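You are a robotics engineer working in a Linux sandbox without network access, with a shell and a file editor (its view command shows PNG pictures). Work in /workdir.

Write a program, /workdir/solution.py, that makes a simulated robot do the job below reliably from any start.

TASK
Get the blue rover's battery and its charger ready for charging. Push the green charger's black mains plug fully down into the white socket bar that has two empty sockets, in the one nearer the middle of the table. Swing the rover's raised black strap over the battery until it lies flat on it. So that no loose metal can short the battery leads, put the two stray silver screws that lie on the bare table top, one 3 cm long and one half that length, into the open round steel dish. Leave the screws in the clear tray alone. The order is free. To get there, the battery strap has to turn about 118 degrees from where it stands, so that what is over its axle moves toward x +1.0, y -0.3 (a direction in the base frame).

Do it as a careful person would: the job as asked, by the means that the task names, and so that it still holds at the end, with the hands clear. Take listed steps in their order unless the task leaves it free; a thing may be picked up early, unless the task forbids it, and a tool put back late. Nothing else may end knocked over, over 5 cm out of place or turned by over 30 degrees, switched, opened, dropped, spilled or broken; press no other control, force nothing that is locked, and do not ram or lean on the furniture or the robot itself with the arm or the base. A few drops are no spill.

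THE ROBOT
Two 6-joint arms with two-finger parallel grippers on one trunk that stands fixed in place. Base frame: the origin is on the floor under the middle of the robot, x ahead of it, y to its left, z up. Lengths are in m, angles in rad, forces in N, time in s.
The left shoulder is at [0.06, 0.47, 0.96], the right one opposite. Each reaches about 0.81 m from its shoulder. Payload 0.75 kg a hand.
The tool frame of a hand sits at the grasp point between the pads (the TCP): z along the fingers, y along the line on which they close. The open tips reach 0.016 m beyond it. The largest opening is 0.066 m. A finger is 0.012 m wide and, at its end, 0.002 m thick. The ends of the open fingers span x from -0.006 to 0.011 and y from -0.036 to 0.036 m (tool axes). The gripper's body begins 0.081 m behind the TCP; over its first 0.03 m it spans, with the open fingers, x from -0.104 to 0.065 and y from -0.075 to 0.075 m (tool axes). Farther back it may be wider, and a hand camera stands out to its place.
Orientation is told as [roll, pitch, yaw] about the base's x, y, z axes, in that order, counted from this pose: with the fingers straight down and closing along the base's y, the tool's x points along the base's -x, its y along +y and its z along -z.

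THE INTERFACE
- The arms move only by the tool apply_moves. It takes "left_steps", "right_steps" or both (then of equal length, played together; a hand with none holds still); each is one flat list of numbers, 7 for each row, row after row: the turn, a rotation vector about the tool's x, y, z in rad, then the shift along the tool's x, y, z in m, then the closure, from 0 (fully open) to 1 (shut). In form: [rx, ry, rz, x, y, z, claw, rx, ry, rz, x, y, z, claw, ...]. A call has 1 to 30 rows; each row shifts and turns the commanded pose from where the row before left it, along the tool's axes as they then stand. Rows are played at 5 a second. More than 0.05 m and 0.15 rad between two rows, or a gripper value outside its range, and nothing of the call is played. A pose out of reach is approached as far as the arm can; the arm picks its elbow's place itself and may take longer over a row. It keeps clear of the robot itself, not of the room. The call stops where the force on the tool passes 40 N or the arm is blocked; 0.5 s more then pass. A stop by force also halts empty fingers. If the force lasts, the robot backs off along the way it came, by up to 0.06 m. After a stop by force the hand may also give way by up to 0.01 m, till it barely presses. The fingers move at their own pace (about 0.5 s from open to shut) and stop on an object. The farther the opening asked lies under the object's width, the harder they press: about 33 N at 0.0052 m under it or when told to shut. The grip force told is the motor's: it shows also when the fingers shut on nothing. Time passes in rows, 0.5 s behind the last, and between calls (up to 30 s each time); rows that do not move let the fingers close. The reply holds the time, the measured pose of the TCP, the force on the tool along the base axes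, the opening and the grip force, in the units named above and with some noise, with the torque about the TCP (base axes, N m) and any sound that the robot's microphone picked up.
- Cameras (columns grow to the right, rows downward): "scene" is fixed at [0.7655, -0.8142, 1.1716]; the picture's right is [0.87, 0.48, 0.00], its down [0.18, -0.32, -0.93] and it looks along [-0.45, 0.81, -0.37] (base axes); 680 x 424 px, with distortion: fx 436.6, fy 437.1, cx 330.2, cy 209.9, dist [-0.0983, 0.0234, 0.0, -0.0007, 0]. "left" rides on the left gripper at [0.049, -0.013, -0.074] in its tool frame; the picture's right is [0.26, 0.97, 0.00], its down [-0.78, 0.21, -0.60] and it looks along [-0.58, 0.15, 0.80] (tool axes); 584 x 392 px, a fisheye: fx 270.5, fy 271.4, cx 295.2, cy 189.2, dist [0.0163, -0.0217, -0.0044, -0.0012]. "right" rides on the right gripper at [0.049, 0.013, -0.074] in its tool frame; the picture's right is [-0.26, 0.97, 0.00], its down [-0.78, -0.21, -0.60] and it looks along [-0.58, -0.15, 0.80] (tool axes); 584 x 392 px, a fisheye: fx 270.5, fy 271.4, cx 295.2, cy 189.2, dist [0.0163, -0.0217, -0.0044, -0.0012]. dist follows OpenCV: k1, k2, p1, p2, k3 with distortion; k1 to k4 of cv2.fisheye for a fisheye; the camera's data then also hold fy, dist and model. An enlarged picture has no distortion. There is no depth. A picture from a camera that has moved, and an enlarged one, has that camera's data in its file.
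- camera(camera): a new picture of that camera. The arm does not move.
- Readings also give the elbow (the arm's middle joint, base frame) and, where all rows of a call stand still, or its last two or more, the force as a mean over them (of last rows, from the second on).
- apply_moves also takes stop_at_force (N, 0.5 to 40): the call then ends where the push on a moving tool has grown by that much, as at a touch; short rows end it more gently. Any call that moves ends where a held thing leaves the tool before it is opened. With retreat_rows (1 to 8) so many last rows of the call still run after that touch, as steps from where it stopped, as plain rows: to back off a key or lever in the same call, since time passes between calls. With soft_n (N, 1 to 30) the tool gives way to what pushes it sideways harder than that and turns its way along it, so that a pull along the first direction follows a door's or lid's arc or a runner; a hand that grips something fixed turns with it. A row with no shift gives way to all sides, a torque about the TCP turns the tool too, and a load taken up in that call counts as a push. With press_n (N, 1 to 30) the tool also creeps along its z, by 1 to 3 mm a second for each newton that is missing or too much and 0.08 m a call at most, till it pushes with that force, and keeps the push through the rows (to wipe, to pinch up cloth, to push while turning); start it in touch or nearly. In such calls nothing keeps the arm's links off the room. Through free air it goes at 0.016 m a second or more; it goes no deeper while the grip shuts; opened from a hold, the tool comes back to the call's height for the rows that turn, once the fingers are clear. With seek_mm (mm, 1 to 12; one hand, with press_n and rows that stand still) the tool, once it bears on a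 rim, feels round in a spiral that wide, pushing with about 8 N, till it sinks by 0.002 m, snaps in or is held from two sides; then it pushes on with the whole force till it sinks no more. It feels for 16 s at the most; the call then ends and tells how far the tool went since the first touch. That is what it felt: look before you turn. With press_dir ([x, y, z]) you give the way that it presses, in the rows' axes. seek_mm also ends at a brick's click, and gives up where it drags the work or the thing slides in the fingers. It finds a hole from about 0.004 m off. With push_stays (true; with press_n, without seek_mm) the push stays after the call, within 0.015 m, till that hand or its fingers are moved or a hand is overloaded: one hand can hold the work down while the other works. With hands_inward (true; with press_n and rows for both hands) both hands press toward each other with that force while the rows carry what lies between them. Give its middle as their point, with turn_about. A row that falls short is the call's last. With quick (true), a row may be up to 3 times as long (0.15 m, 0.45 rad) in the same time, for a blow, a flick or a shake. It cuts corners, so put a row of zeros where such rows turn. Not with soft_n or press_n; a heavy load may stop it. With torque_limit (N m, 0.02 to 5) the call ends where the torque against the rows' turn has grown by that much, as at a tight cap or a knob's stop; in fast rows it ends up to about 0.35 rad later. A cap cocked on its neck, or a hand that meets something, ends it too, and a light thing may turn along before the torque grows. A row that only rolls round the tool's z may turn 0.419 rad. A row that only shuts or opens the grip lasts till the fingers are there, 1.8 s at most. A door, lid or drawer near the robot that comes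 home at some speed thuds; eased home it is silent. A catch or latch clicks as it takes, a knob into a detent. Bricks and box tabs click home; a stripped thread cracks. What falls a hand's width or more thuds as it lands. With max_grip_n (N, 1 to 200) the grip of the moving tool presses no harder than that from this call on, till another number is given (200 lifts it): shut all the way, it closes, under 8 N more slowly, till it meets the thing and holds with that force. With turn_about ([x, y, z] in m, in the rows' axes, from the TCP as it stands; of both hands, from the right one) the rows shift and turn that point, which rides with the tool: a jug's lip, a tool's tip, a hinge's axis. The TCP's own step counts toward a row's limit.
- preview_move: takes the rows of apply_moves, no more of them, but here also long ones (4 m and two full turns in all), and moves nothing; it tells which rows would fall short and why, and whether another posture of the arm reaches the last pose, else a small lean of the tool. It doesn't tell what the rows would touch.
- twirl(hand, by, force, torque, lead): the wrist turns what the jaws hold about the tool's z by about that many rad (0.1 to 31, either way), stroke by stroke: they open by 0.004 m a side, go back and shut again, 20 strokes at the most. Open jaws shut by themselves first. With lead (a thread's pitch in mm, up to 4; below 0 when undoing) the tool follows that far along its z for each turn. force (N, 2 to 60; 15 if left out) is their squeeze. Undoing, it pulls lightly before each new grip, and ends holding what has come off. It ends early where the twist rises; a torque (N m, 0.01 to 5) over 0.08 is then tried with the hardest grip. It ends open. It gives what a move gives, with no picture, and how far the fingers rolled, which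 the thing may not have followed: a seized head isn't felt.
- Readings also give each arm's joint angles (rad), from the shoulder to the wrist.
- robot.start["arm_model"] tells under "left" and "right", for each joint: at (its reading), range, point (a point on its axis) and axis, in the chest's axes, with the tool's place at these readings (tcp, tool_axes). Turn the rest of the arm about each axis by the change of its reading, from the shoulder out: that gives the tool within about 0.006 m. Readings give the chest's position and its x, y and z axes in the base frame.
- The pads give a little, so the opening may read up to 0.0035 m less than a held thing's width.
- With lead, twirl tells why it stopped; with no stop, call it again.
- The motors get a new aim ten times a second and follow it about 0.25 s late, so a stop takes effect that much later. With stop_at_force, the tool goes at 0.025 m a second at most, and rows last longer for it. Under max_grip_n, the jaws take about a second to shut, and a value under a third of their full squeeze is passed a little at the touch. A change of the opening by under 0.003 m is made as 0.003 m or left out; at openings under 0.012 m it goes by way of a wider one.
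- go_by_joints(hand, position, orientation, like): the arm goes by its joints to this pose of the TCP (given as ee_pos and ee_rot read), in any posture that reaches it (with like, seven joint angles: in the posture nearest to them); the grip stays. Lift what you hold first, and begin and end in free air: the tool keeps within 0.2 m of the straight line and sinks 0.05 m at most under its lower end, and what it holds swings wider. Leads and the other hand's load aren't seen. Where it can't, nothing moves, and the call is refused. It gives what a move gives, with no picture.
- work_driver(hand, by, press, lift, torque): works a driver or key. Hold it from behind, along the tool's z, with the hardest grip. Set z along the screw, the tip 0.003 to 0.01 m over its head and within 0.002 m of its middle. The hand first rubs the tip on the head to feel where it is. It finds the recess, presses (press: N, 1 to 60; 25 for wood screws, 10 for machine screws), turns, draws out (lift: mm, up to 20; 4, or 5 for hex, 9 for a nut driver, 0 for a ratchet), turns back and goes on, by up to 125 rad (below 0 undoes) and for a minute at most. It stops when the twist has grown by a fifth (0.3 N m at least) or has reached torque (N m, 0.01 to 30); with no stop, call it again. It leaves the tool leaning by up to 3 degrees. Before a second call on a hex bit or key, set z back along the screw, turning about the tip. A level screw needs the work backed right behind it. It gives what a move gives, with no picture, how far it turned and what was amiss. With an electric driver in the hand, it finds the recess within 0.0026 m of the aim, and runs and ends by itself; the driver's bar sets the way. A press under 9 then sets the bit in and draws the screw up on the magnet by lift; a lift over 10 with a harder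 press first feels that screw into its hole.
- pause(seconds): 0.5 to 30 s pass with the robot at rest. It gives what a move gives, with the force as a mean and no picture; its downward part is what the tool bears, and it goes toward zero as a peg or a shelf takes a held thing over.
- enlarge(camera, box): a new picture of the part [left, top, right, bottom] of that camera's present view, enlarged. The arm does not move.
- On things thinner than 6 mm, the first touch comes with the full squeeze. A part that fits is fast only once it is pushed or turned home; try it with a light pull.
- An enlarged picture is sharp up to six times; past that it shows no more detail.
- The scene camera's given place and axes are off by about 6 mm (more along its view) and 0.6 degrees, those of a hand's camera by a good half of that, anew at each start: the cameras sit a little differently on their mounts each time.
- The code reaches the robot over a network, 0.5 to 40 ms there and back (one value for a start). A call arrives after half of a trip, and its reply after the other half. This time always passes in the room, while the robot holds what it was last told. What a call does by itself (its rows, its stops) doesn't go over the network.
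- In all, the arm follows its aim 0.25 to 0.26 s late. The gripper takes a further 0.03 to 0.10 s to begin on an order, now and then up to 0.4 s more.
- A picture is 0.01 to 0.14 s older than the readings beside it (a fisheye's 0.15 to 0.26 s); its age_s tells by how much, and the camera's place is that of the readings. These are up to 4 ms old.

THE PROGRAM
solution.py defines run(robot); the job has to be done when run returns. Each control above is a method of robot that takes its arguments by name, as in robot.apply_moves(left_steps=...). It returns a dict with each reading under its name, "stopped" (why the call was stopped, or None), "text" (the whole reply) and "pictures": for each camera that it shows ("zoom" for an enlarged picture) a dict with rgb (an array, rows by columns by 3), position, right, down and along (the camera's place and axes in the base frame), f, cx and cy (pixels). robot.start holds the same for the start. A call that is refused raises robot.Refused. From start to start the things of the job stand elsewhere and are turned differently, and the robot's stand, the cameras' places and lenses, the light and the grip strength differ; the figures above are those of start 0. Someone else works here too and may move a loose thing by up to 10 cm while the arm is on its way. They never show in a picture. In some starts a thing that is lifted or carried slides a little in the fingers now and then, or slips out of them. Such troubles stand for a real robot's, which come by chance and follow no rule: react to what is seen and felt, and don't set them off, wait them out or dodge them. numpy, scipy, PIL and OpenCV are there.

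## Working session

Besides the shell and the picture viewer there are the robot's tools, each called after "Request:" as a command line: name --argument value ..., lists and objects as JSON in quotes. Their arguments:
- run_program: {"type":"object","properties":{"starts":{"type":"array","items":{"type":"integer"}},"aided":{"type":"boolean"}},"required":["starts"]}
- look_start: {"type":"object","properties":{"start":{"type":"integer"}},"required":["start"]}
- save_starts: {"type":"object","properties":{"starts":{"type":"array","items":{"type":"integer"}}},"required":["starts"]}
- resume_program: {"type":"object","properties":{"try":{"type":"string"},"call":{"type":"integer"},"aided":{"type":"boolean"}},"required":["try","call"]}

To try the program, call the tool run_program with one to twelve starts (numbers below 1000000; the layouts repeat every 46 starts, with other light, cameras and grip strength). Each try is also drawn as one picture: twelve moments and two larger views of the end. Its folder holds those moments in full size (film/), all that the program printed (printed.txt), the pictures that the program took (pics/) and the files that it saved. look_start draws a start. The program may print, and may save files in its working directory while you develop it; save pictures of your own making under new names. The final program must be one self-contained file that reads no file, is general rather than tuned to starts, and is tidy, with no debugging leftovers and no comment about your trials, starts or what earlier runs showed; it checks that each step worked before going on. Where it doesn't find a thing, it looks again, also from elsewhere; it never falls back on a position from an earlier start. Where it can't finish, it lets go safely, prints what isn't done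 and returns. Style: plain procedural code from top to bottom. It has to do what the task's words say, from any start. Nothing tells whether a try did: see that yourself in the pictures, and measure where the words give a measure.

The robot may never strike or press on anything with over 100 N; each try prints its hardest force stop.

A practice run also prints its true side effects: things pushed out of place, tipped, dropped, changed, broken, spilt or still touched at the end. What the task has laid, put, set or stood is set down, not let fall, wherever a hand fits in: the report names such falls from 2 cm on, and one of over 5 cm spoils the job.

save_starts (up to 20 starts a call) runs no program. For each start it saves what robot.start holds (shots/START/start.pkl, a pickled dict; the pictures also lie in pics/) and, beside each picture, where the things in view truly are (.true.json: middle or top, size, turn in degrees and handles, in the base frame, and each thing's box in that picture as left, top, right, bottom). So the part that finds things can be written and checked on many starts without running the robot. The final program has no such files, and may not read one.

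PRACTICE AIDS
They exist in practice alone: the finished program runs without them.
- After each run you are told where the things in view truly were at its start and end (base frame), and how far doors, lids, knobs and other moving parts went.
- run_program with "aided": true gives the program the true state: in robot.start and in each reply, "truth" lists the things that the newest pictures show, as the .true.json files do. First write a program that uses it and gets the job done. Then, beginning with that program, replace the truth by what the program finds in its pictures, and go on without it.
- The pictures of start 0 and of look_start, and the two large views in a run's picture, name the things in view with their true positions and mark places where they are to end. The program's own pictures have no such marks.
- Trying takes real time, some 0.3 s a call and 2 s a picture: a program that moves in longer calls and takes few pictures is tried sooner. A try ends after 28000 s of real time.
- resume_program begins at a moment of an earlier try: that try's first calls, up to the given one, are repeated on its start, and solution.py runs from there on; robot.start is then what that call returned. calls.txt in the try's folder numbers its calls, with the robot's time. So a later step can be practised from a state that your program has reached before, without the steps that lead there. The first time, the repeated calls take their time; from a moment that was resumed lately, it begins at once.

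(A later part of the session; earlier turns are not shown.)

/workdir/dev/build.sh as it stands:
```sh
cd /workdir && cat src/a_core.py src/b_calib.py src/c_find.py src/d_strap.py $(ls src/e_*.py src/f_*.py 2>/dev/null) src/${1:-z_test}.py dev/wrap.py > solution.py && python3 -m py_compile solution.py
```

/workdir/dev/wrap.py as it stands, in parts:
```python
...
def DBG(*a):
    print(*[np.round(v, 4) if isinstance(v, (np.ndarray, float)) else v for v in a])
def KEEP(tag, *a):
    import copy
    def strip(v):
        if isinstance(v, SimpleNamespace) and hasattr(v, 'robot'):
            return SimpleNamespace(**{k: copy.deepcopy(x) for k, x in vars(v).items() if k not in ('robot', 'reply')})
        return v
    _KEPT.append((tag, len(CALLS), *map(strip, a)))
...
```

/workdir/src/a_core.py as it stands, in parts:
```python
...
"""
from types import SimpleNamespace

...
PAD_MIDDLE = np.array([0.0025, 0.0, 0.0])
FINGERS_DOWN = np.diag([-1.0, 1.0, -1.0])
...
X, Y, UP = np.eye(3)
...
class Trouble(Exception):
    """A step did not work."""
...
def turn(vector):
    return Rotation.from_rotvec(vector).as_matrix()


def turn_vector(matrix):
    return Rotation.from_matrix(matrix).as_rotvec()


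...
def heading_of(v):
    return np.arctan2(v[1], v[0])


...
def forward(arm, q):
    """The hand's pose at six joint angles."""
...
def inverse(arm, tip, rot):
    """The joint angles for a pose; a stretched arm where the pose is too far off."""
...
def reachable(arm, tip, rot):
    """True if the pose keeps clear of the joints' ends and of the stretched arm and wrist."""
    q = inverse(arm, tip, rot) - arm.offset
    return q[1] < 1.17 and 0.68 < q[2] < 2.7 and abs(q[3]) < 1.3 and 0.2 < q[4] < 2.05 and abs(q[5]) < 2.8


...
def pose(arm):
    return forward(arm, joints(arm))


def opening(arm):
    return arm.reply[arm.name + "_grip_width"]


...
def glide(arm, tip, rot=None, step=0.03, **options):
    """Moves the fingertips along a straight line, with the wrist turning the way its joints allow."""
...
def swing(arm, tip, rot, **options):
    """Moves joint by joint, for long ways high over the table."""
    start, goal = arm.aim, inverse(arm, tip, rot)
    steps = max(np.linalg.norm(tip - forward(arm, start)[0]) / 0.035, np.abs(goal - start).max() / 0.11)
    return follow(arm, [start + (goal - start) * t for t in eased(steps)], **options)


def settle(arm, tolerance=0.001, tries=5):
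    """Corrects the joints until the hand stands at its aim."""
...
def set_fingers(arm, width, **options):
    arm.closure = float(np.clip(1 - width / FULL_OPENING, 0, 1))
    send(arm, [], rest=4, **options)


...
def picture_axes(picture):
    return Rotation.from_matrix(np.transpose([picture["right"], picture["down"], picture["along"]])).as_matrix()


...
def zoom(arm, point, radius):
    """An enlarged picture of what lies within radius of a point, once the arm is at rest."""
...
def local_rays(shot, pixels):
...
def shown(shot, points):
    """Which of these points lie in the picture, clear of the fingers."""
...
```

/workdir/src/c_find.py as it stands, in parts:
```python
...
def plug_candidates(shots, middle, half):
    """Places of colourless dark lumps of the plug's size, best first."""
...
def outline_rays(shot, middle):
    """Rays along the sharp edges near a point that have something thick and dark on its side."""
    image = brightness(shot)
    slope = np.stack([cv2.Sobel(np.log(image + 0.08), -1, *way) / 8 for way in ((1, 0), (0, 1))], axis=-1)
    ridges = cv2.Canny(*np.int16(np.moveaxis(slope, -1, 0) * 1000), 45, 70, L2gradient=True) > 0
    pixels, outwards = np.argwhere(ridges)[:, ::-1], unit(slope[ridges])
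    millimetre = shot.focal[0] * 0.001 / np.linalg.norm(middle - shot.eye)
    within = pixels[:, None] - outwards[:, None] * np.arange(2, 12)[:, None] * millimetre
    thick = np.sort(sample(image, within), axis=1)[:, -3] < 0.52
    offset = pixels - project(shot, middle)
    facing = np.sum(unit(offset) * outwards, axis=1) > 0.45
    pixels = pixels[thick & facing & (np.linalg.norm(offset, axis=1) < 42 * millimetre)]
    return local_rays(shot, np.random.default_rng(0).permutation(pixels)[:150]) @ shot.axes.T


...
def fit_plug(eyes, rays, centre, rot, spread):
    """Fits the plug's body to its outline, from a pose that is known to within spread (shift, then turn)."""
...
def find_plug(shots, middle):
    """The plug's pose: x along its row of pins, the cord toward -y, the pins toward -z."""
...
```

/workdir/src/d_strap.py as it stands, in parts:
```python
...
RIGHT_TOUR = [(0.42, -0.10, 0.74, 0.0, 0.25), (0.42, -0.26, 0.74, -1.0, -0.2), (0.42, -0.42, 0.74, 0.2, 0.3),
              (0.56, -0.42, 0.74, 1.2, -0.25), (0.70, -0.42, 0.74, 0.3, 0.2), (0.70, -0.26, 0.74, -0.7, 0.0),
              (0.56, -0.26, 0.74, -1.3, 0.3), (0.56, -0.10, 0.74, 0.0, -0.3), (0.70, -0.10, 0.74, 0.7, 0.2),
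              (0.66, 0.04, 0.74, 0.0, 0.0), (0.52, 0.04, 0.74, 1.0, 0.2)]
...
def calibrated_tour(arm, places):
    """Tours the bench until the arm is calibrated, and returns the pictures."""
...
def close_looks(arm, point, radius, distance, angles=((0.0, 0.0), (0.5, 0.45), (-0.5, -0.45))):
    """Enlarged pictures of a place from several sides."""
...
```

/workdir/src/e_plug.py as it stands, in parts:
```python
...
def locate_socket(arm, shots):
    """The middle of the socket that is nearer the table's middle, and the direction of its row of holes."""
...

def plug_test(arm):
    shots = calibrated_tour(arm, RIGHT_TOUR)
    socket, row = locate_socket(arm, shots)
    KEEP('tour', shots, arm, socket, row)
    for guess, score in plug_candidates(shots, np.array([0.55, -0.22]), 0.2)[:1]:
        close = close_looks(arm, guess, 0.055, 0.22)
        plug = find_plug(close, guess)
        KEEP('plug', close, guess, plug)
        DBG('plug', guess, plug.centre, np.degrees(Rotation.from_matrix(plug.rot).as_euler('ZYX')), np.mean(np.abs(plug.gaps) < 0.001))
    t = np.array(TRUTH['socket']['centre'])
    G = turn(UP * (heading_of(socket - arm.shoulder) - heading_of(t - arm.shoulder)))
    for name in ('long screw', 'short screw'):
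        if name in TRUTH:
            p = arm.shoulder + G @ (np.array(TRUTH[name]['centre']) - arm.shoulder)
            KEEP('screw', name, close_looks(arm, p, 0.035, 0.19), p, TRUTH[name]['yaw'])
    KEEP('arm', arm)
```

View /workdir/dev/a.png

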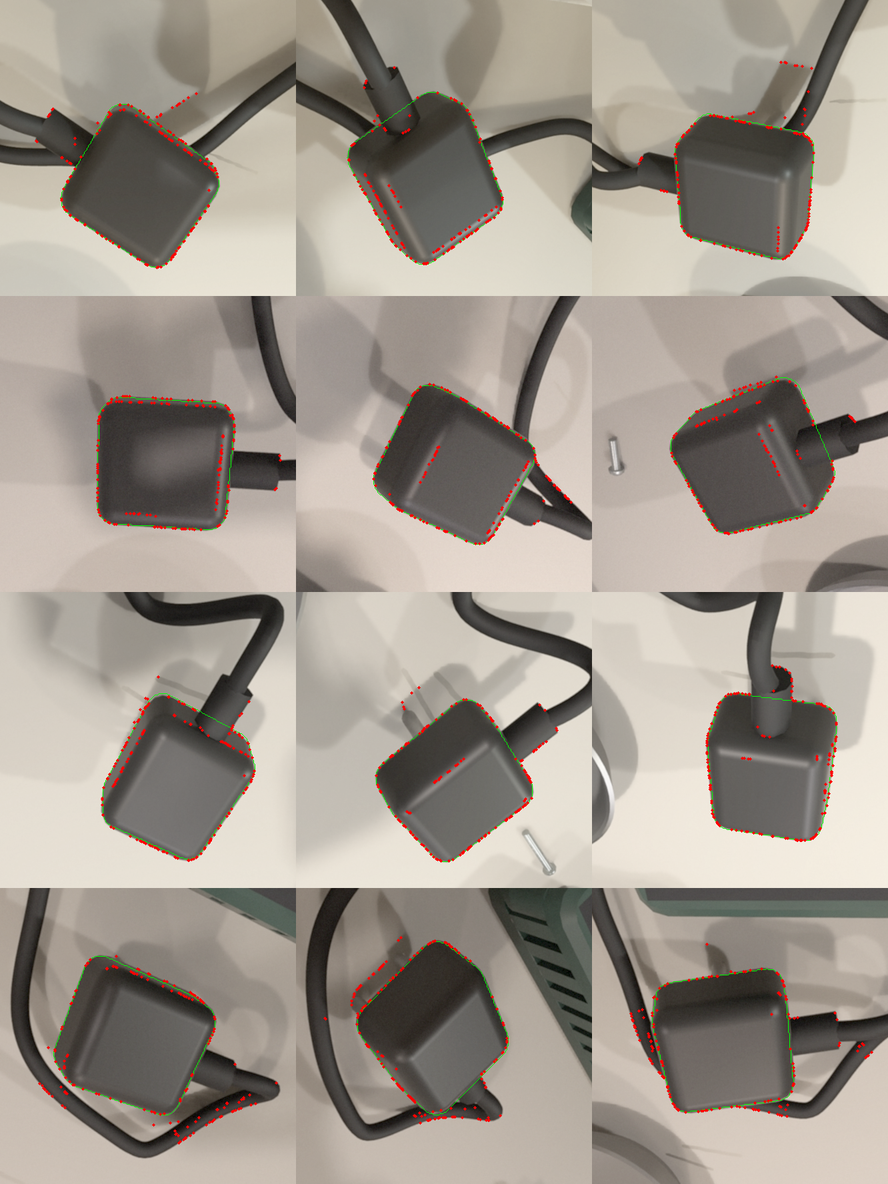

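View /workdir/dev/b.png

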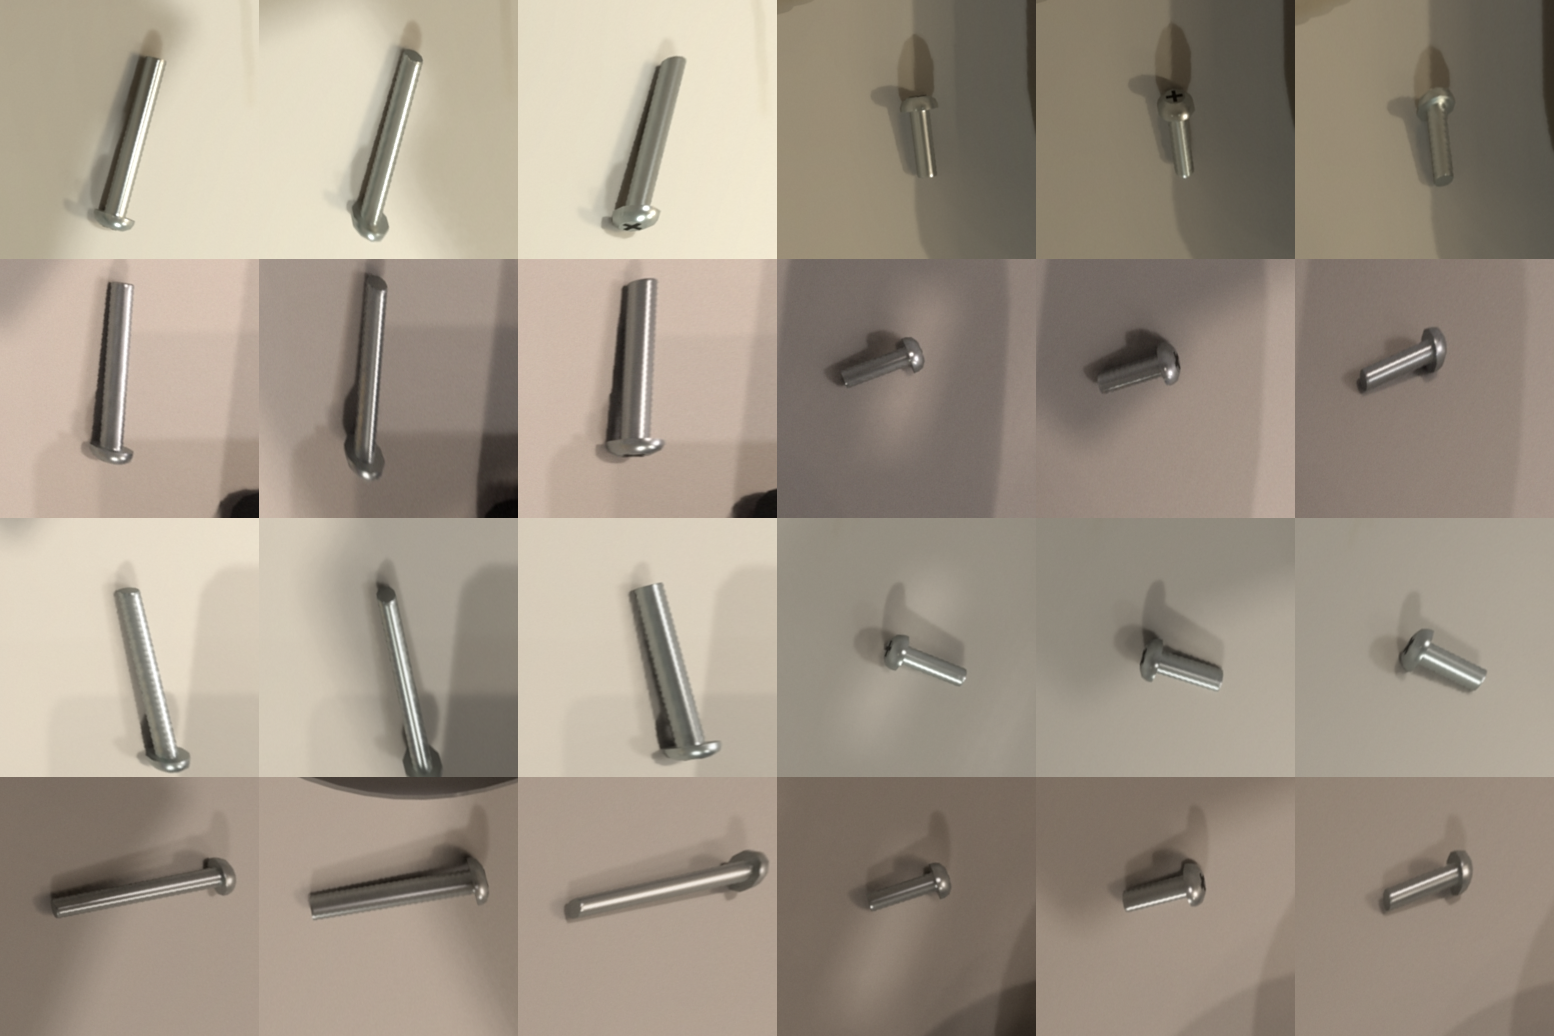

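```bash
cd /workdir && python3 - <<'EOF'
s=open('src/c_find.py').read()
s=s.replace('''    return local_rays(shot, np.random.default_rng(0).permutation(pixels)[:150]) @ shot.axes.T
''','''    rays = local_rays(shot, np.random.default_rng(0).permutation(pixels)) @ shot.axes.T
    return rays[shown(shot, shot.eye + rays)][:150]
''')
open('src/c_find.py','w').write(s)
s=open('src/e_plug.py').read()
a=s.index('def plug_test')
s=s[:a]+'''def seated_pose(socket, row):
    """The plug's centre and axes when it is fully home, with its x along the row of holes."""
    return socket + UP * 0.012, turn(UP * heading_of(row))


def hand_for(hold, centre, rot):
    """The hand's pose that brings the held plug to this pose."""
    hand = rot @ hold.rot.T
    return centre - hand @ hold.centre, hand


def plan_plug(arm, plug, socket, row):
    """The best way to take the plug: the hand's pose, the plug's place in the hand, and its pose in the socket."""
    plans = []
    for flip, way, pitch, roll in product((0, np.pi), (1, -1), np.arange(-6, 7) * 0.1, np.arange(-3, 4) * 0.08):
        in_hand = (turn(X * pitch) @ turn(UP * flip) @ FINGERS_DOWN @ turn(UP * np.pi / 2)).T
        hold = SimpleNamespace(centre=PAD_MIDDLE - UP * 0.004, rot=in_hand)
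        seat = seated_pose(socket, row * way)
        grasp, plugged = hand_for(hold, plug.centre, plug.rot @ turn(Y * roll)), hand_for(hold, *seat)
        leans = np.arccos(np.clip([-grasp[1][2, 2], -plugged[1][2, 2]], -1, 1))
        cost = leans @ [1, 1.5] + 3 * abs(roll) + np.linalg.norm(turn_vector(plug.rot.T @ seat[1]))
        if leans.max() < 0.7:
            plans.append((cost, grasp, plugged, hold, seat))
    best = None
    for cost, grasp, plugged, hold, seat in sorted(plans, key=lambda plan: plan[0]):
        if best is not None and cost > best[0]:
            break
        if all(reachable(arm, tip + UP * rise, rot) for tip, rot in (grasp, plugged) for rise in (-0.005, 0.06)):
            twists = np.array([inverse(arm, *hand)[5] for hand in (grasp, plugged)])
            cost += 0.1 * np.abs(twists).sum() + 5 * (np.ptp(twists) > np.pi)
            if best is None or cost < best[0]:
                best = cost, grasp, hold, seat
    if best is None:
        raise Trouble("the plug lies where it cannot be taken")
    return best[1:]


def refit_plug(shot, centre, rot, spread):
    rays = outline_rays(shot, centre)
    plug = fit_plug(shot.eye[None], rays, centre, rot, np.array(spread))
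    KEEP('refit', shot, centre, plug)
    DBG('refit', len(rays), (plug.centre - centre) @ rot * 1000, np.degrees(turn_vector(rot.T @ plug.rot)), np.mean(np.abs(plug.gaps) < 0.0006))
    return plug


def plug_in_hand(arm, hold):
    """Measures how the plug sits between the fingers."""
    tip, rot = pose(arm)
    shot = zoom(arm, tip + rot @ hold.centre, 0.042)
    tip, rot = shot.hand
    plug = refit_plug(shot, tip + rot @ hold.centre, rot @ hold.rot, [0.0005, 0.004, 0.004, 0.1, 0.01, 0.01])
    return SimpleNamespace(centre=rot.T @ (plug.centre - tip), rot=rot.T @ plug.rot)


def STATE(arm, tag):
    tip, rot = pose(arm)
    DBG(tag, 'tip', tip * 1000, 'err', (tip - forward(arm, arm.aim)[0]) * 1000, 'F', arm.reply[arm.name + '_wrist_force'], 'w', opening(arm), arm.reply['stopped'])


def SCENE(arm, point):
    if 'truth' not in arm.robot.start: return
    p = arm.robot.start['pictures']['scene']
    l = (point - p['position']) @ picture_axes(p)
    u, v = l[:2] / l[2] * p['f'] + [p['cx'], p['cy']]
    v = min(v, 380)
    arm.robot.enlarge(camera='scene', box=[int(u - 60), int(v - 40), int(u + 60), int(v + 40)])
    t = TRUTH['battery charger plug']
    DBG('   true plug', t['centre'], t['yaw'], t['tilt'])


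def plug_test(arm):
    shots = calibrated_tour(arm, RIGHT_TOUR)
    socket, row = locate_socket(arm, shots)
    KEEP('tour', shots, arm, socket, row)
    guess = plug_candidates(shots, np.array([0.55, -0.22]), 0.2)[0][0]
    close = close_looks(arm, guess, 0.055, 0.22)
    plug = find_plug(close, guess)
    KEEP('plug', close, guess, plug)
    DBG('plug', guess, plug.centre, np.degrees(Rotation.from_matrix(plug.rot).as_euler('ZYX')), np.mean(np.abs(plug.gaps) < 0.001))
    (tip, rot), hold, seat = plan_plug(arm, plug, socket, row)
    DBG('grasp q', inverse(arm, tip, rot), inverse(arm, *hand_for(hold, *seat)), 'seat yaw', np.degrees(heading_of(seat[1][:, 0])))
    swing(arm, tip - rot[:, 2] * 0.05, rot)
    settle(arm)
    STATE(arm, 'hover')
    again = refit_plug(zoom(arm, plug.centre, 0.05), plug.centre, plug.rot, [0.002] * 3 + [0.02] * 3)
    tip = tip + again.centre - plug.centre
    set_fingers(arm, 0.05)
    glide(arm, tip, step=0.01)
    settle(arm)
    STATE(arm, 'at plug')
    SCENE(arm, tip)
    set_fingers(arm, 0.0)
    STATE(arm, 'shut')
    glide(arm, tip + UP * 0.055, step=0.01)
    STATE(arm, 'lifted')
    hold = plug_in_hand(arm, hold)
    SCENE(arm, tip)
    tip, rot = hand_for(hold, *seat)
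    glide(arm, tip + UP * 0.035, rot, step=0.015)
    settle(arm)
    STATE(arm, 'above')
    hold = plug_in_hand(arm, hold)
    tip, rot = hand_for(hold, *seat)
    glide(arm, tip + UP * 0.022, rot, step=0.004)
    settle(arm, 0.0006)
    STATE(arm, 'close above')
    SCENE(arm, tip)
    for h in (0.016, 0.01, 0.0, -0.01, -0.02):
        glide(arm, tip + UP * h, step=0.002, free=False)
        STATE(arm, 'h %.3f rest %.1f' % (h, (pose(arm)[0] - tip)[2] * 1000))
    SCENE(arm, tip)
    plug_in_hand(arm, hold)
    glide(arm, pose(arm)[0], free=False)
    set_fingers(arm, 0.046)
    glide(arm, tip + UP * 0.06, step=0.01)
    SCENE(arm, tip)
    KEEP('arm', arm)
'''
open('src/e_plug.py','w').write(s)
s=open('src/a_core.py').read()
s=s.replace("from types import","from itertools import product\nfrom types import")
open('src/a_core.py','w').write(s)
EOF
sh dev/build.sh
```

```text
(no output)
```

Request:
run_program --starts '[0,1]' --aided true

```text
start 0: the program ran to its end; ended at 152 s after 99 calls; force stops 1, the hardest at 50 N; side effects: none; picture: runs/010_start0/film.png
truly, at the start (base frame, m): battery charger plug middle [0.516, -0.228, 0.761], turned -20.0 degrees; socket middle [0.402, -0.31, 0.768], turned 90.0 degrees; battery strap middle [0.522, 0.259, 0.88], turned to 120.0 degrees (shut -3.0, open 170.0); long screw middle [0.581, -0.152, 0.742], turned -73.0 degrees; steel parts dish middle [0.619, -0.243, 0.752], turned 154.0 degrees; short screw middle [0.492, -0.411, 0.742], turned 83.0 degrees; balance wire middle [0.5, 0.121, 0.798]; balance wire middle [0.503, 0.119, 0.799]; balance wire middle [0.506, 0.118, 0.798]; balance wire middle [0.508, 0.118, 0.798]; balance board middle [0.39, 0.055, 0.744], turned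 90.0 degrees; start button middle [0.457, -0.038, 0.788], slid to -0.0 (shut 0.0, open 0.002); balance board lead middle [0.394, 0.011, 0.746]; battery power lead middle [0.534, 0.092, 0.799]; battery return lead middle [0.545, 0.09, 0.796]; charger mode switch middle [0.457, -0.08, 0.789], slid to 0.0 (shut 0.0, open 0.01)
truly, at the end (base frame, m): battery charger plug middle [0.517, -0.227, 0.761], turned -16.0 degrees; socket middle [0.402, -0.31, 0.768], turned 90.0 degrees; battery strap middle [0.522, 0.259, 0.88], turned to 120.0 degrees (shut -3.0, open 170.0); long screw middle [0.581, -0.152, 0.742], turned -73.0 degrees; steel parts dish middle [0.619, -0.243, 0.752], turned 154.0 degrees; short screw middle [0.492, -0.411, 0.742], turned 83.0 degrees; battery charger cord middle [0.501, -0.239, 0.754]; charge current dial middle [0.458, -0.121, 0.793], turned to 0.0 degrees (shut 0.0, open 180.0); charger mode switch middle [0.457, -0.08, 0.789], slid to 0.0 (shut 0.0, open 0.01); battery charger middle [0.435, -0.085, 0.762], turned 90.0 degrees; slotted wall panel middle [0.457, 0.334, 0.849], turned 75.0 degrees; start button middle [0.457, -0.038, 0.788], slid to -0.0 (shut 0.0, open 0.002); kitchen scale middle [0.62, -0.455, 0.749], turned 90.0 degrees; kitchen scale tare button middle [0.706, -0.4, 0.759], slid to -0.0 (shut 0.0, open 0.002); balance board lead middle [0.394, 0.011, 0.746]; yellow battery plug middle [0.55, -0.021, 0.747], turned -90.0 degrees
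truly, parts that move: battery strap turns from -3 (shut) to 170 (open) degrees: 120 at the start, 120 to 120 on the way, 120 at the end; start button slides from 0 (shut) to 2 (open) mm: -0 at the start, -0 to -0 on the way, -0 at the end; charger mode switch slides from 0 (shut) to 10 (open) mm: 0 at the start, 0 to 0 on the way, 0 at the end; drive wheel turns from 0 (shut) to 360 (open) degrees: 0 at the start, 0 to 0 on the way, 0 at the end; charge current dial turns from 0 (shut) to 180 (open) degrees: 0 at the start, 0 to 0 on the way, 0 at the end; kitchen scale tare button slides from 0 (shut) to 2 (open) mm: -0 at the start, -0 to -0 on the way, -0 at the end; organiser lid turns from 0 (shut) to 92 (open) degrees: 91 at the start, 91 to 91 on the way, 91 at the end; main switch slides from 0 (shut) to 10 (open) mm: 0 at the start, 0 to 0 on the way, 0 at the end
socket 3 [ 0.4059 -0.3149  0.7776] [0.1055 0.038  0.0767] [-0.6128 -0.5127 -0.665 ]
level right -0.0021
socket 3 [ 0.4068 -0.3145  0.7792] [0.1408 0.0364 0.1118] [-0.6438 -0.5127 -0.749 ]
turned [(69, np.float64(1.0)), (130, np.float64(0.11)), (69, np.float64(0.03)), (130, np.float64(0.28))]
plug [ 0.518 -0.236  0.772] [ 0.5215 -0.2338  0.7707] [-20.6217   0.3627  -0.6692] 0.7067
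grasp q [ 0.4778  0.8098  1.2517 -0.0035  1.0929 -0.7315] [0.4191 0.3919 1.9617 0.     0.788  0.4302] seat yaw -90.6352
hover tip [ 522.6574 -232.2357  816.2097] err [-0.1549 -1.1473 -0.4133] F [-16.1, -9.7, 1.5] w 0.066 None
refit 150 [-0.0712  0.6087 -0.5597] [0.0362 0.0128 0.0148] 0.6667
at plug tip [ 522.2783 -231.8447  766.073 ] err [-0.1742 -0.9111  0.0118] F [21.1, 11.5, -5.9] w 0.05 None
   true plug [0.516, -0.228, 0.761] -20.0 2
shut tip [ 522.2828 -231.8152  766.4682] err [-0.1697 -0.8816  0.407 ] F [11.7, 7.0, -1.3] w 0.0352 None
lifted tip [ 520.5543 -232.6923  817.491 ] err [-1.8982 -1.7587 -3.5702] F [-1.1, -0.2, -10.3] w 0.0352 None
refit 150 [ 0.0352  1.004  -0.2454] [-1.0168 -0.0931  0.1303] 0.4933
   true plug [0.515, -0.228, 0.814] -20.0 2
above tip [ 493.5149 -252.2739  823.5732] err [0. 0. 0.] F [2.1, 1.0, 0.8] w 0.0 stopped in row 8 (right hand): the held thing left the tool; the commanded pose is now the measured one
refit 150 [0.1521 6.7341 7.2696] [-2.8423 -0.0109 -0.04  ] 0.1733
close above tip [ 402.2565 -314.2444  801.7503] err [ 0.0435  0.0194 -0.1771] F [1.7, 2.3, 6.6] w 0.0 None
   true plug [0.517, -0.227, 0.761] -16.0 2
h 0.016 rest 15.6 tip [ 401.899  -315.0656  795.5362] err [-0.314  -0.8017 -0.3911] F [1.6, 1.6, 6.0] w 0.0 None
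h 0.010 rest 9.4 tip [ 400.9241 -316.8253  789.3311] err [-1.2889 -2.5615 -0.5963] F [1.2, -0.4, 6.4] w 0.0 None
h 0.000 rest 0.4 tip [ 400.5754 -316.5224  780.3112] err [-1.6376 -2.2585  0.3838] F [3.2, 0.9, 6.9] w 0.0 None
h -0.010 rest -1.0 tip [ 401.0908 -316.5882  778.9156] err [-1.1222 -2.3244  8.9883] F [-5.5, -2.8, 33.2] w 0.0 None
h -0.020 rest -0.8 tip [ 400.7929 -316.5865  779.117 ] err [0. 0. 0.] F [-0.4, 0.0, 3.4] w 0.0 stopped in row 4 (right hand): the force on the tool passed its limit at 50 N (the readings are from after the stop); the commanded pose is now the measured one
   true plug [0.517, -0.227, 0.761] -16.0 2
refit 150 [0.5047 5.2161 8.1992] [-2.1563  0.0313 -0.142 ] 0.1
   true plug [0.517, -0.227, 0.761] -16.0 2

start 1: the program ran to its end; ended at 142 s after 99 calls; force stops 1, the hardest at 40 N; side effects: none; picture: runs/010_start1/film.png
truly, at the start (base frame, m): battery charger plug middle [0.551, -0.242, 0.761], turned -173.0 degrees; socket middle [0.402, -0.31, 0.768], turned 90.0 degrees; battery strap middle [0.522, 0.259, 0.88], turned to 120.0 degrees (shut -3.0, open 170.0); long screw middle [0.609, -0.078, 0.742], turned -84.0 degrees; steel parts dish middle [0.649, -0.225, 0.752], turned 78.0 degrees; short screw middle [0.552, -0.317, 0.742], turned 160.0 degrees; motor nut middle [0.491, 0.228, 0.827], turned 75.0 degrees; balance wire middle [0.5, 0.121, 0.798]; balance wire middle [0.503, 0.119, 0.799]; balance wire middle [0.506, 0.118, 0.798]; balance wire middle [0.508, 0.118, 0.798]; balance board middle [0.39, 0.055, 0.744], turned 90.0 degrees; battery power lead middle [0.534, 0.092, 0.799]; balance board lead middle [0.394, 0.011, 0.746]; drive wheel middle [0.443, 0.258, 0.778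], turned to 0.0 degrees (shut 0.0, open 360.0); start button middle [0.457, -0.038, 0.788], slid to -0.0 (shut 0.0, open 0.002)
truly, at the end (base frame, m): battery charger plug middle [0.402, -0.31, 0.782], turned -90.0 degrees; socket middle [0.402, -0.31, 0.768], turned 90.0 degrees; battery strap middle [0.522, 0.259, 0.88], turned to 120.0 degrees (shut -3.0, open 170.0); long screw middle [0.609, -0.078, 0.742], turned -84.0 degrees; steel parts dish middle [0.649, -0.225, 0.752], turned 78.0 degrees; short screw middle [0.552, -0.317, 0.742], turned 160.0 degrees; battery charger cord middle [0.415, -0.244, 0.778]; charge current dial middle [0.457, -0.123, 0.793], turned to 0.0 degrees (shut 0.0, open 180.0); charger mode switch middle [0.456, -0.082, 0.789], slid to -0.0 (shut 0.0, open 0.01); battery charger middle [0.434, -0.086, 0.762], turned 89.0 degrees; slotted wall panel middle [0.457, 0.333, 0.849], turned 75.0 degrees; kitchen scale middle [0.62, -0.455, 0.749], turned 90.0 degrees; start button middle [0.457, -0.04, 0.788], slid to -0.0 (shut 0.0, open 0.002); kitchen scale tare button middle [0.706, -0.4, 0.759], slid to -0.0 (shut 0.0, open 0.002); balance board lead middle [0.394, 0.01, 0.746]; yellow battery plug middle [0.55, -0.021, 0.747], turned -90.0 degrees
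truly, parts that move: battery strap turns from -3 (shut) to 170 (open) degrees: 120 at the start, 120 to 120 on the way, 120 at the end; drive wheel turns from 0 (shut) to 360 (open) degrees: 0 at the start, 0 to 0 on the way, 0 at the end; start button slides from 0 (shut) to 2 (open) mm: -0 at the start, -0 to -0 on the way, -0 at the end; charge current dial turns from 0 (shut) to 180 (open) degrees: 0 at the start, 0 to 0 on the way, 0 at the end; charger mode switch slides from 0 (shut) to 10 (open) mm: 0 at the start, 0 to 0 on the way, -0 at the end; kitchen scale tare button slides from 0 (shut) to 2 (open) mm: -0 at the start, -0 to -0 on the way, -0 at the end; organiser lid turns from 0 (shut) to 92 (open) degrees: 91 at the start, 91 to 91 on the way, 91 at the end; main switch slides from 0 (shut) to 10 (open) mm: 0 at the start, 0 to 0 on the way, 0 at the end
socket 3 [ 0.3988 -0.3121  0.7842] [0.0969 0.0599 0.0548] [-0.5281 -0.3455 -0.4884]
level right 0.0045
socket 3 [ 0.3967 -0.313   0.7809] [0.1091 0.0625 0.0925] [-0.4725 -0.3608 -0.2676]
turned [(73, np.float64(0.17)), (118, np.float64(0.0)), (73, np.float64(0.94)), (117, np.float64(0.0))]
plug [ 0.546 -0.244  0.772] [ 0.5463 -0.2466  0.7727] [-173.3644    2.7882   -2.2041] 0.7311
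grasp q [0.4178 0.804  1.2565 0.0261 1.0233 1.8589] [0.4341 0.3673 1.9967 0.     0.7775 0.4405] seat yaw -90.367
hover tip [ 544.715  -250.944   819.4226] err [0.1166 0.1476 0.9202] F [20.9, 10.4, -3.8] w 0.0661 None
refit 150 [ 0.5232  1.0204 -1.2409] [ 0.1016 -0.4912  0.0509] 0.6867
at plug tip [ 545.8954 -248.9348  767.0306] err [-0.5499  0.9845 -0.2647] F [-2.6, -1.5, -9.0] w 0.0501 None
   true plug [0.551, -0.242, 0.761] -173.0 2
shut tip [ 546.6383 -248.6249  768.3146] err [0.193  1.2944 1.0193] F [7.2, 2.4, -1.5] w 0.0353 None
lifted tip [ 545.7532 -248.9819  820.3788] err [-0.6922  0.9374 -1.9165] F [2.2, 0.9, -10.3] w 0.0353 None
refit 150 [ 0.1729  1.2413 -0.5414] [-0.0965 -0.156   0.1226] 0.52
   true plug [0.551, -0.242, 0.816] -174.0 2
above tip [ 397.7488 -312.7405  824.9952] err [-0.2301  0.0585  0.59  ] F [13.5, 9.0, -8.7] w 0.0353 None
refit 150 [-0.2304  0.0852  0.1743] [ 2.4123 -0.0815 -0.2464] 0.48
close above tip [ 398.0058 -313.3701  811.0379] err [ 0.2671 -0.3521 -0.1464] F [5.0, 2.5, 4.3] w 0.0353 None
   true plug [0.402, -0.31, 0.806] -91.0 2
h 0.016 rest 16.2 tip [ 396.9438 -312.8301  805.3531] err [-0.7949  0.1879  0.1688] F [5.4, 3.4, 3.8] w 0.0353 None
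h 0.010 rest 12.0 tip [ 398.3161 -312.2911  801.1834] err [0.5774 0.7269 1.9991] F [10.0, 4.2, 7.7] w 0.0353 None
h 0.000 rest 4.5 tip [ 398.5062 -312.3175  793.6695] err [0.7675 0.7004 4.4852] F [7.0, 2.8, 11.3] w 0.0353 None
h -0.010 rest 1.7 tip [ 398.5765 -312.7259  790.917 ] err [ 0.8378  0.2921 11.7327] F [-1.5, -0.8, 26.6] w 0.0353 None
h -0.020 rest -2.6 tip [ 398.5994 -312.781   786.598 ] err [0. 0. 0.] F [-2.3, -1.9, 2.4] w 0.035 stopped in row 7 (right hand): the force on the tool passed its limit at 40 N (the readings are from after the stop); the commanded pose is now the measured one
   true plug [0.402, -0.31, 0.782] -90.0 0
refit 150 [  0.281  -11.5556  -1.122 ] [-3.2381 -0.0043  0.1062] 0.2067
   true plug [0.402, -0.31, 0.782] -90.0 0
```

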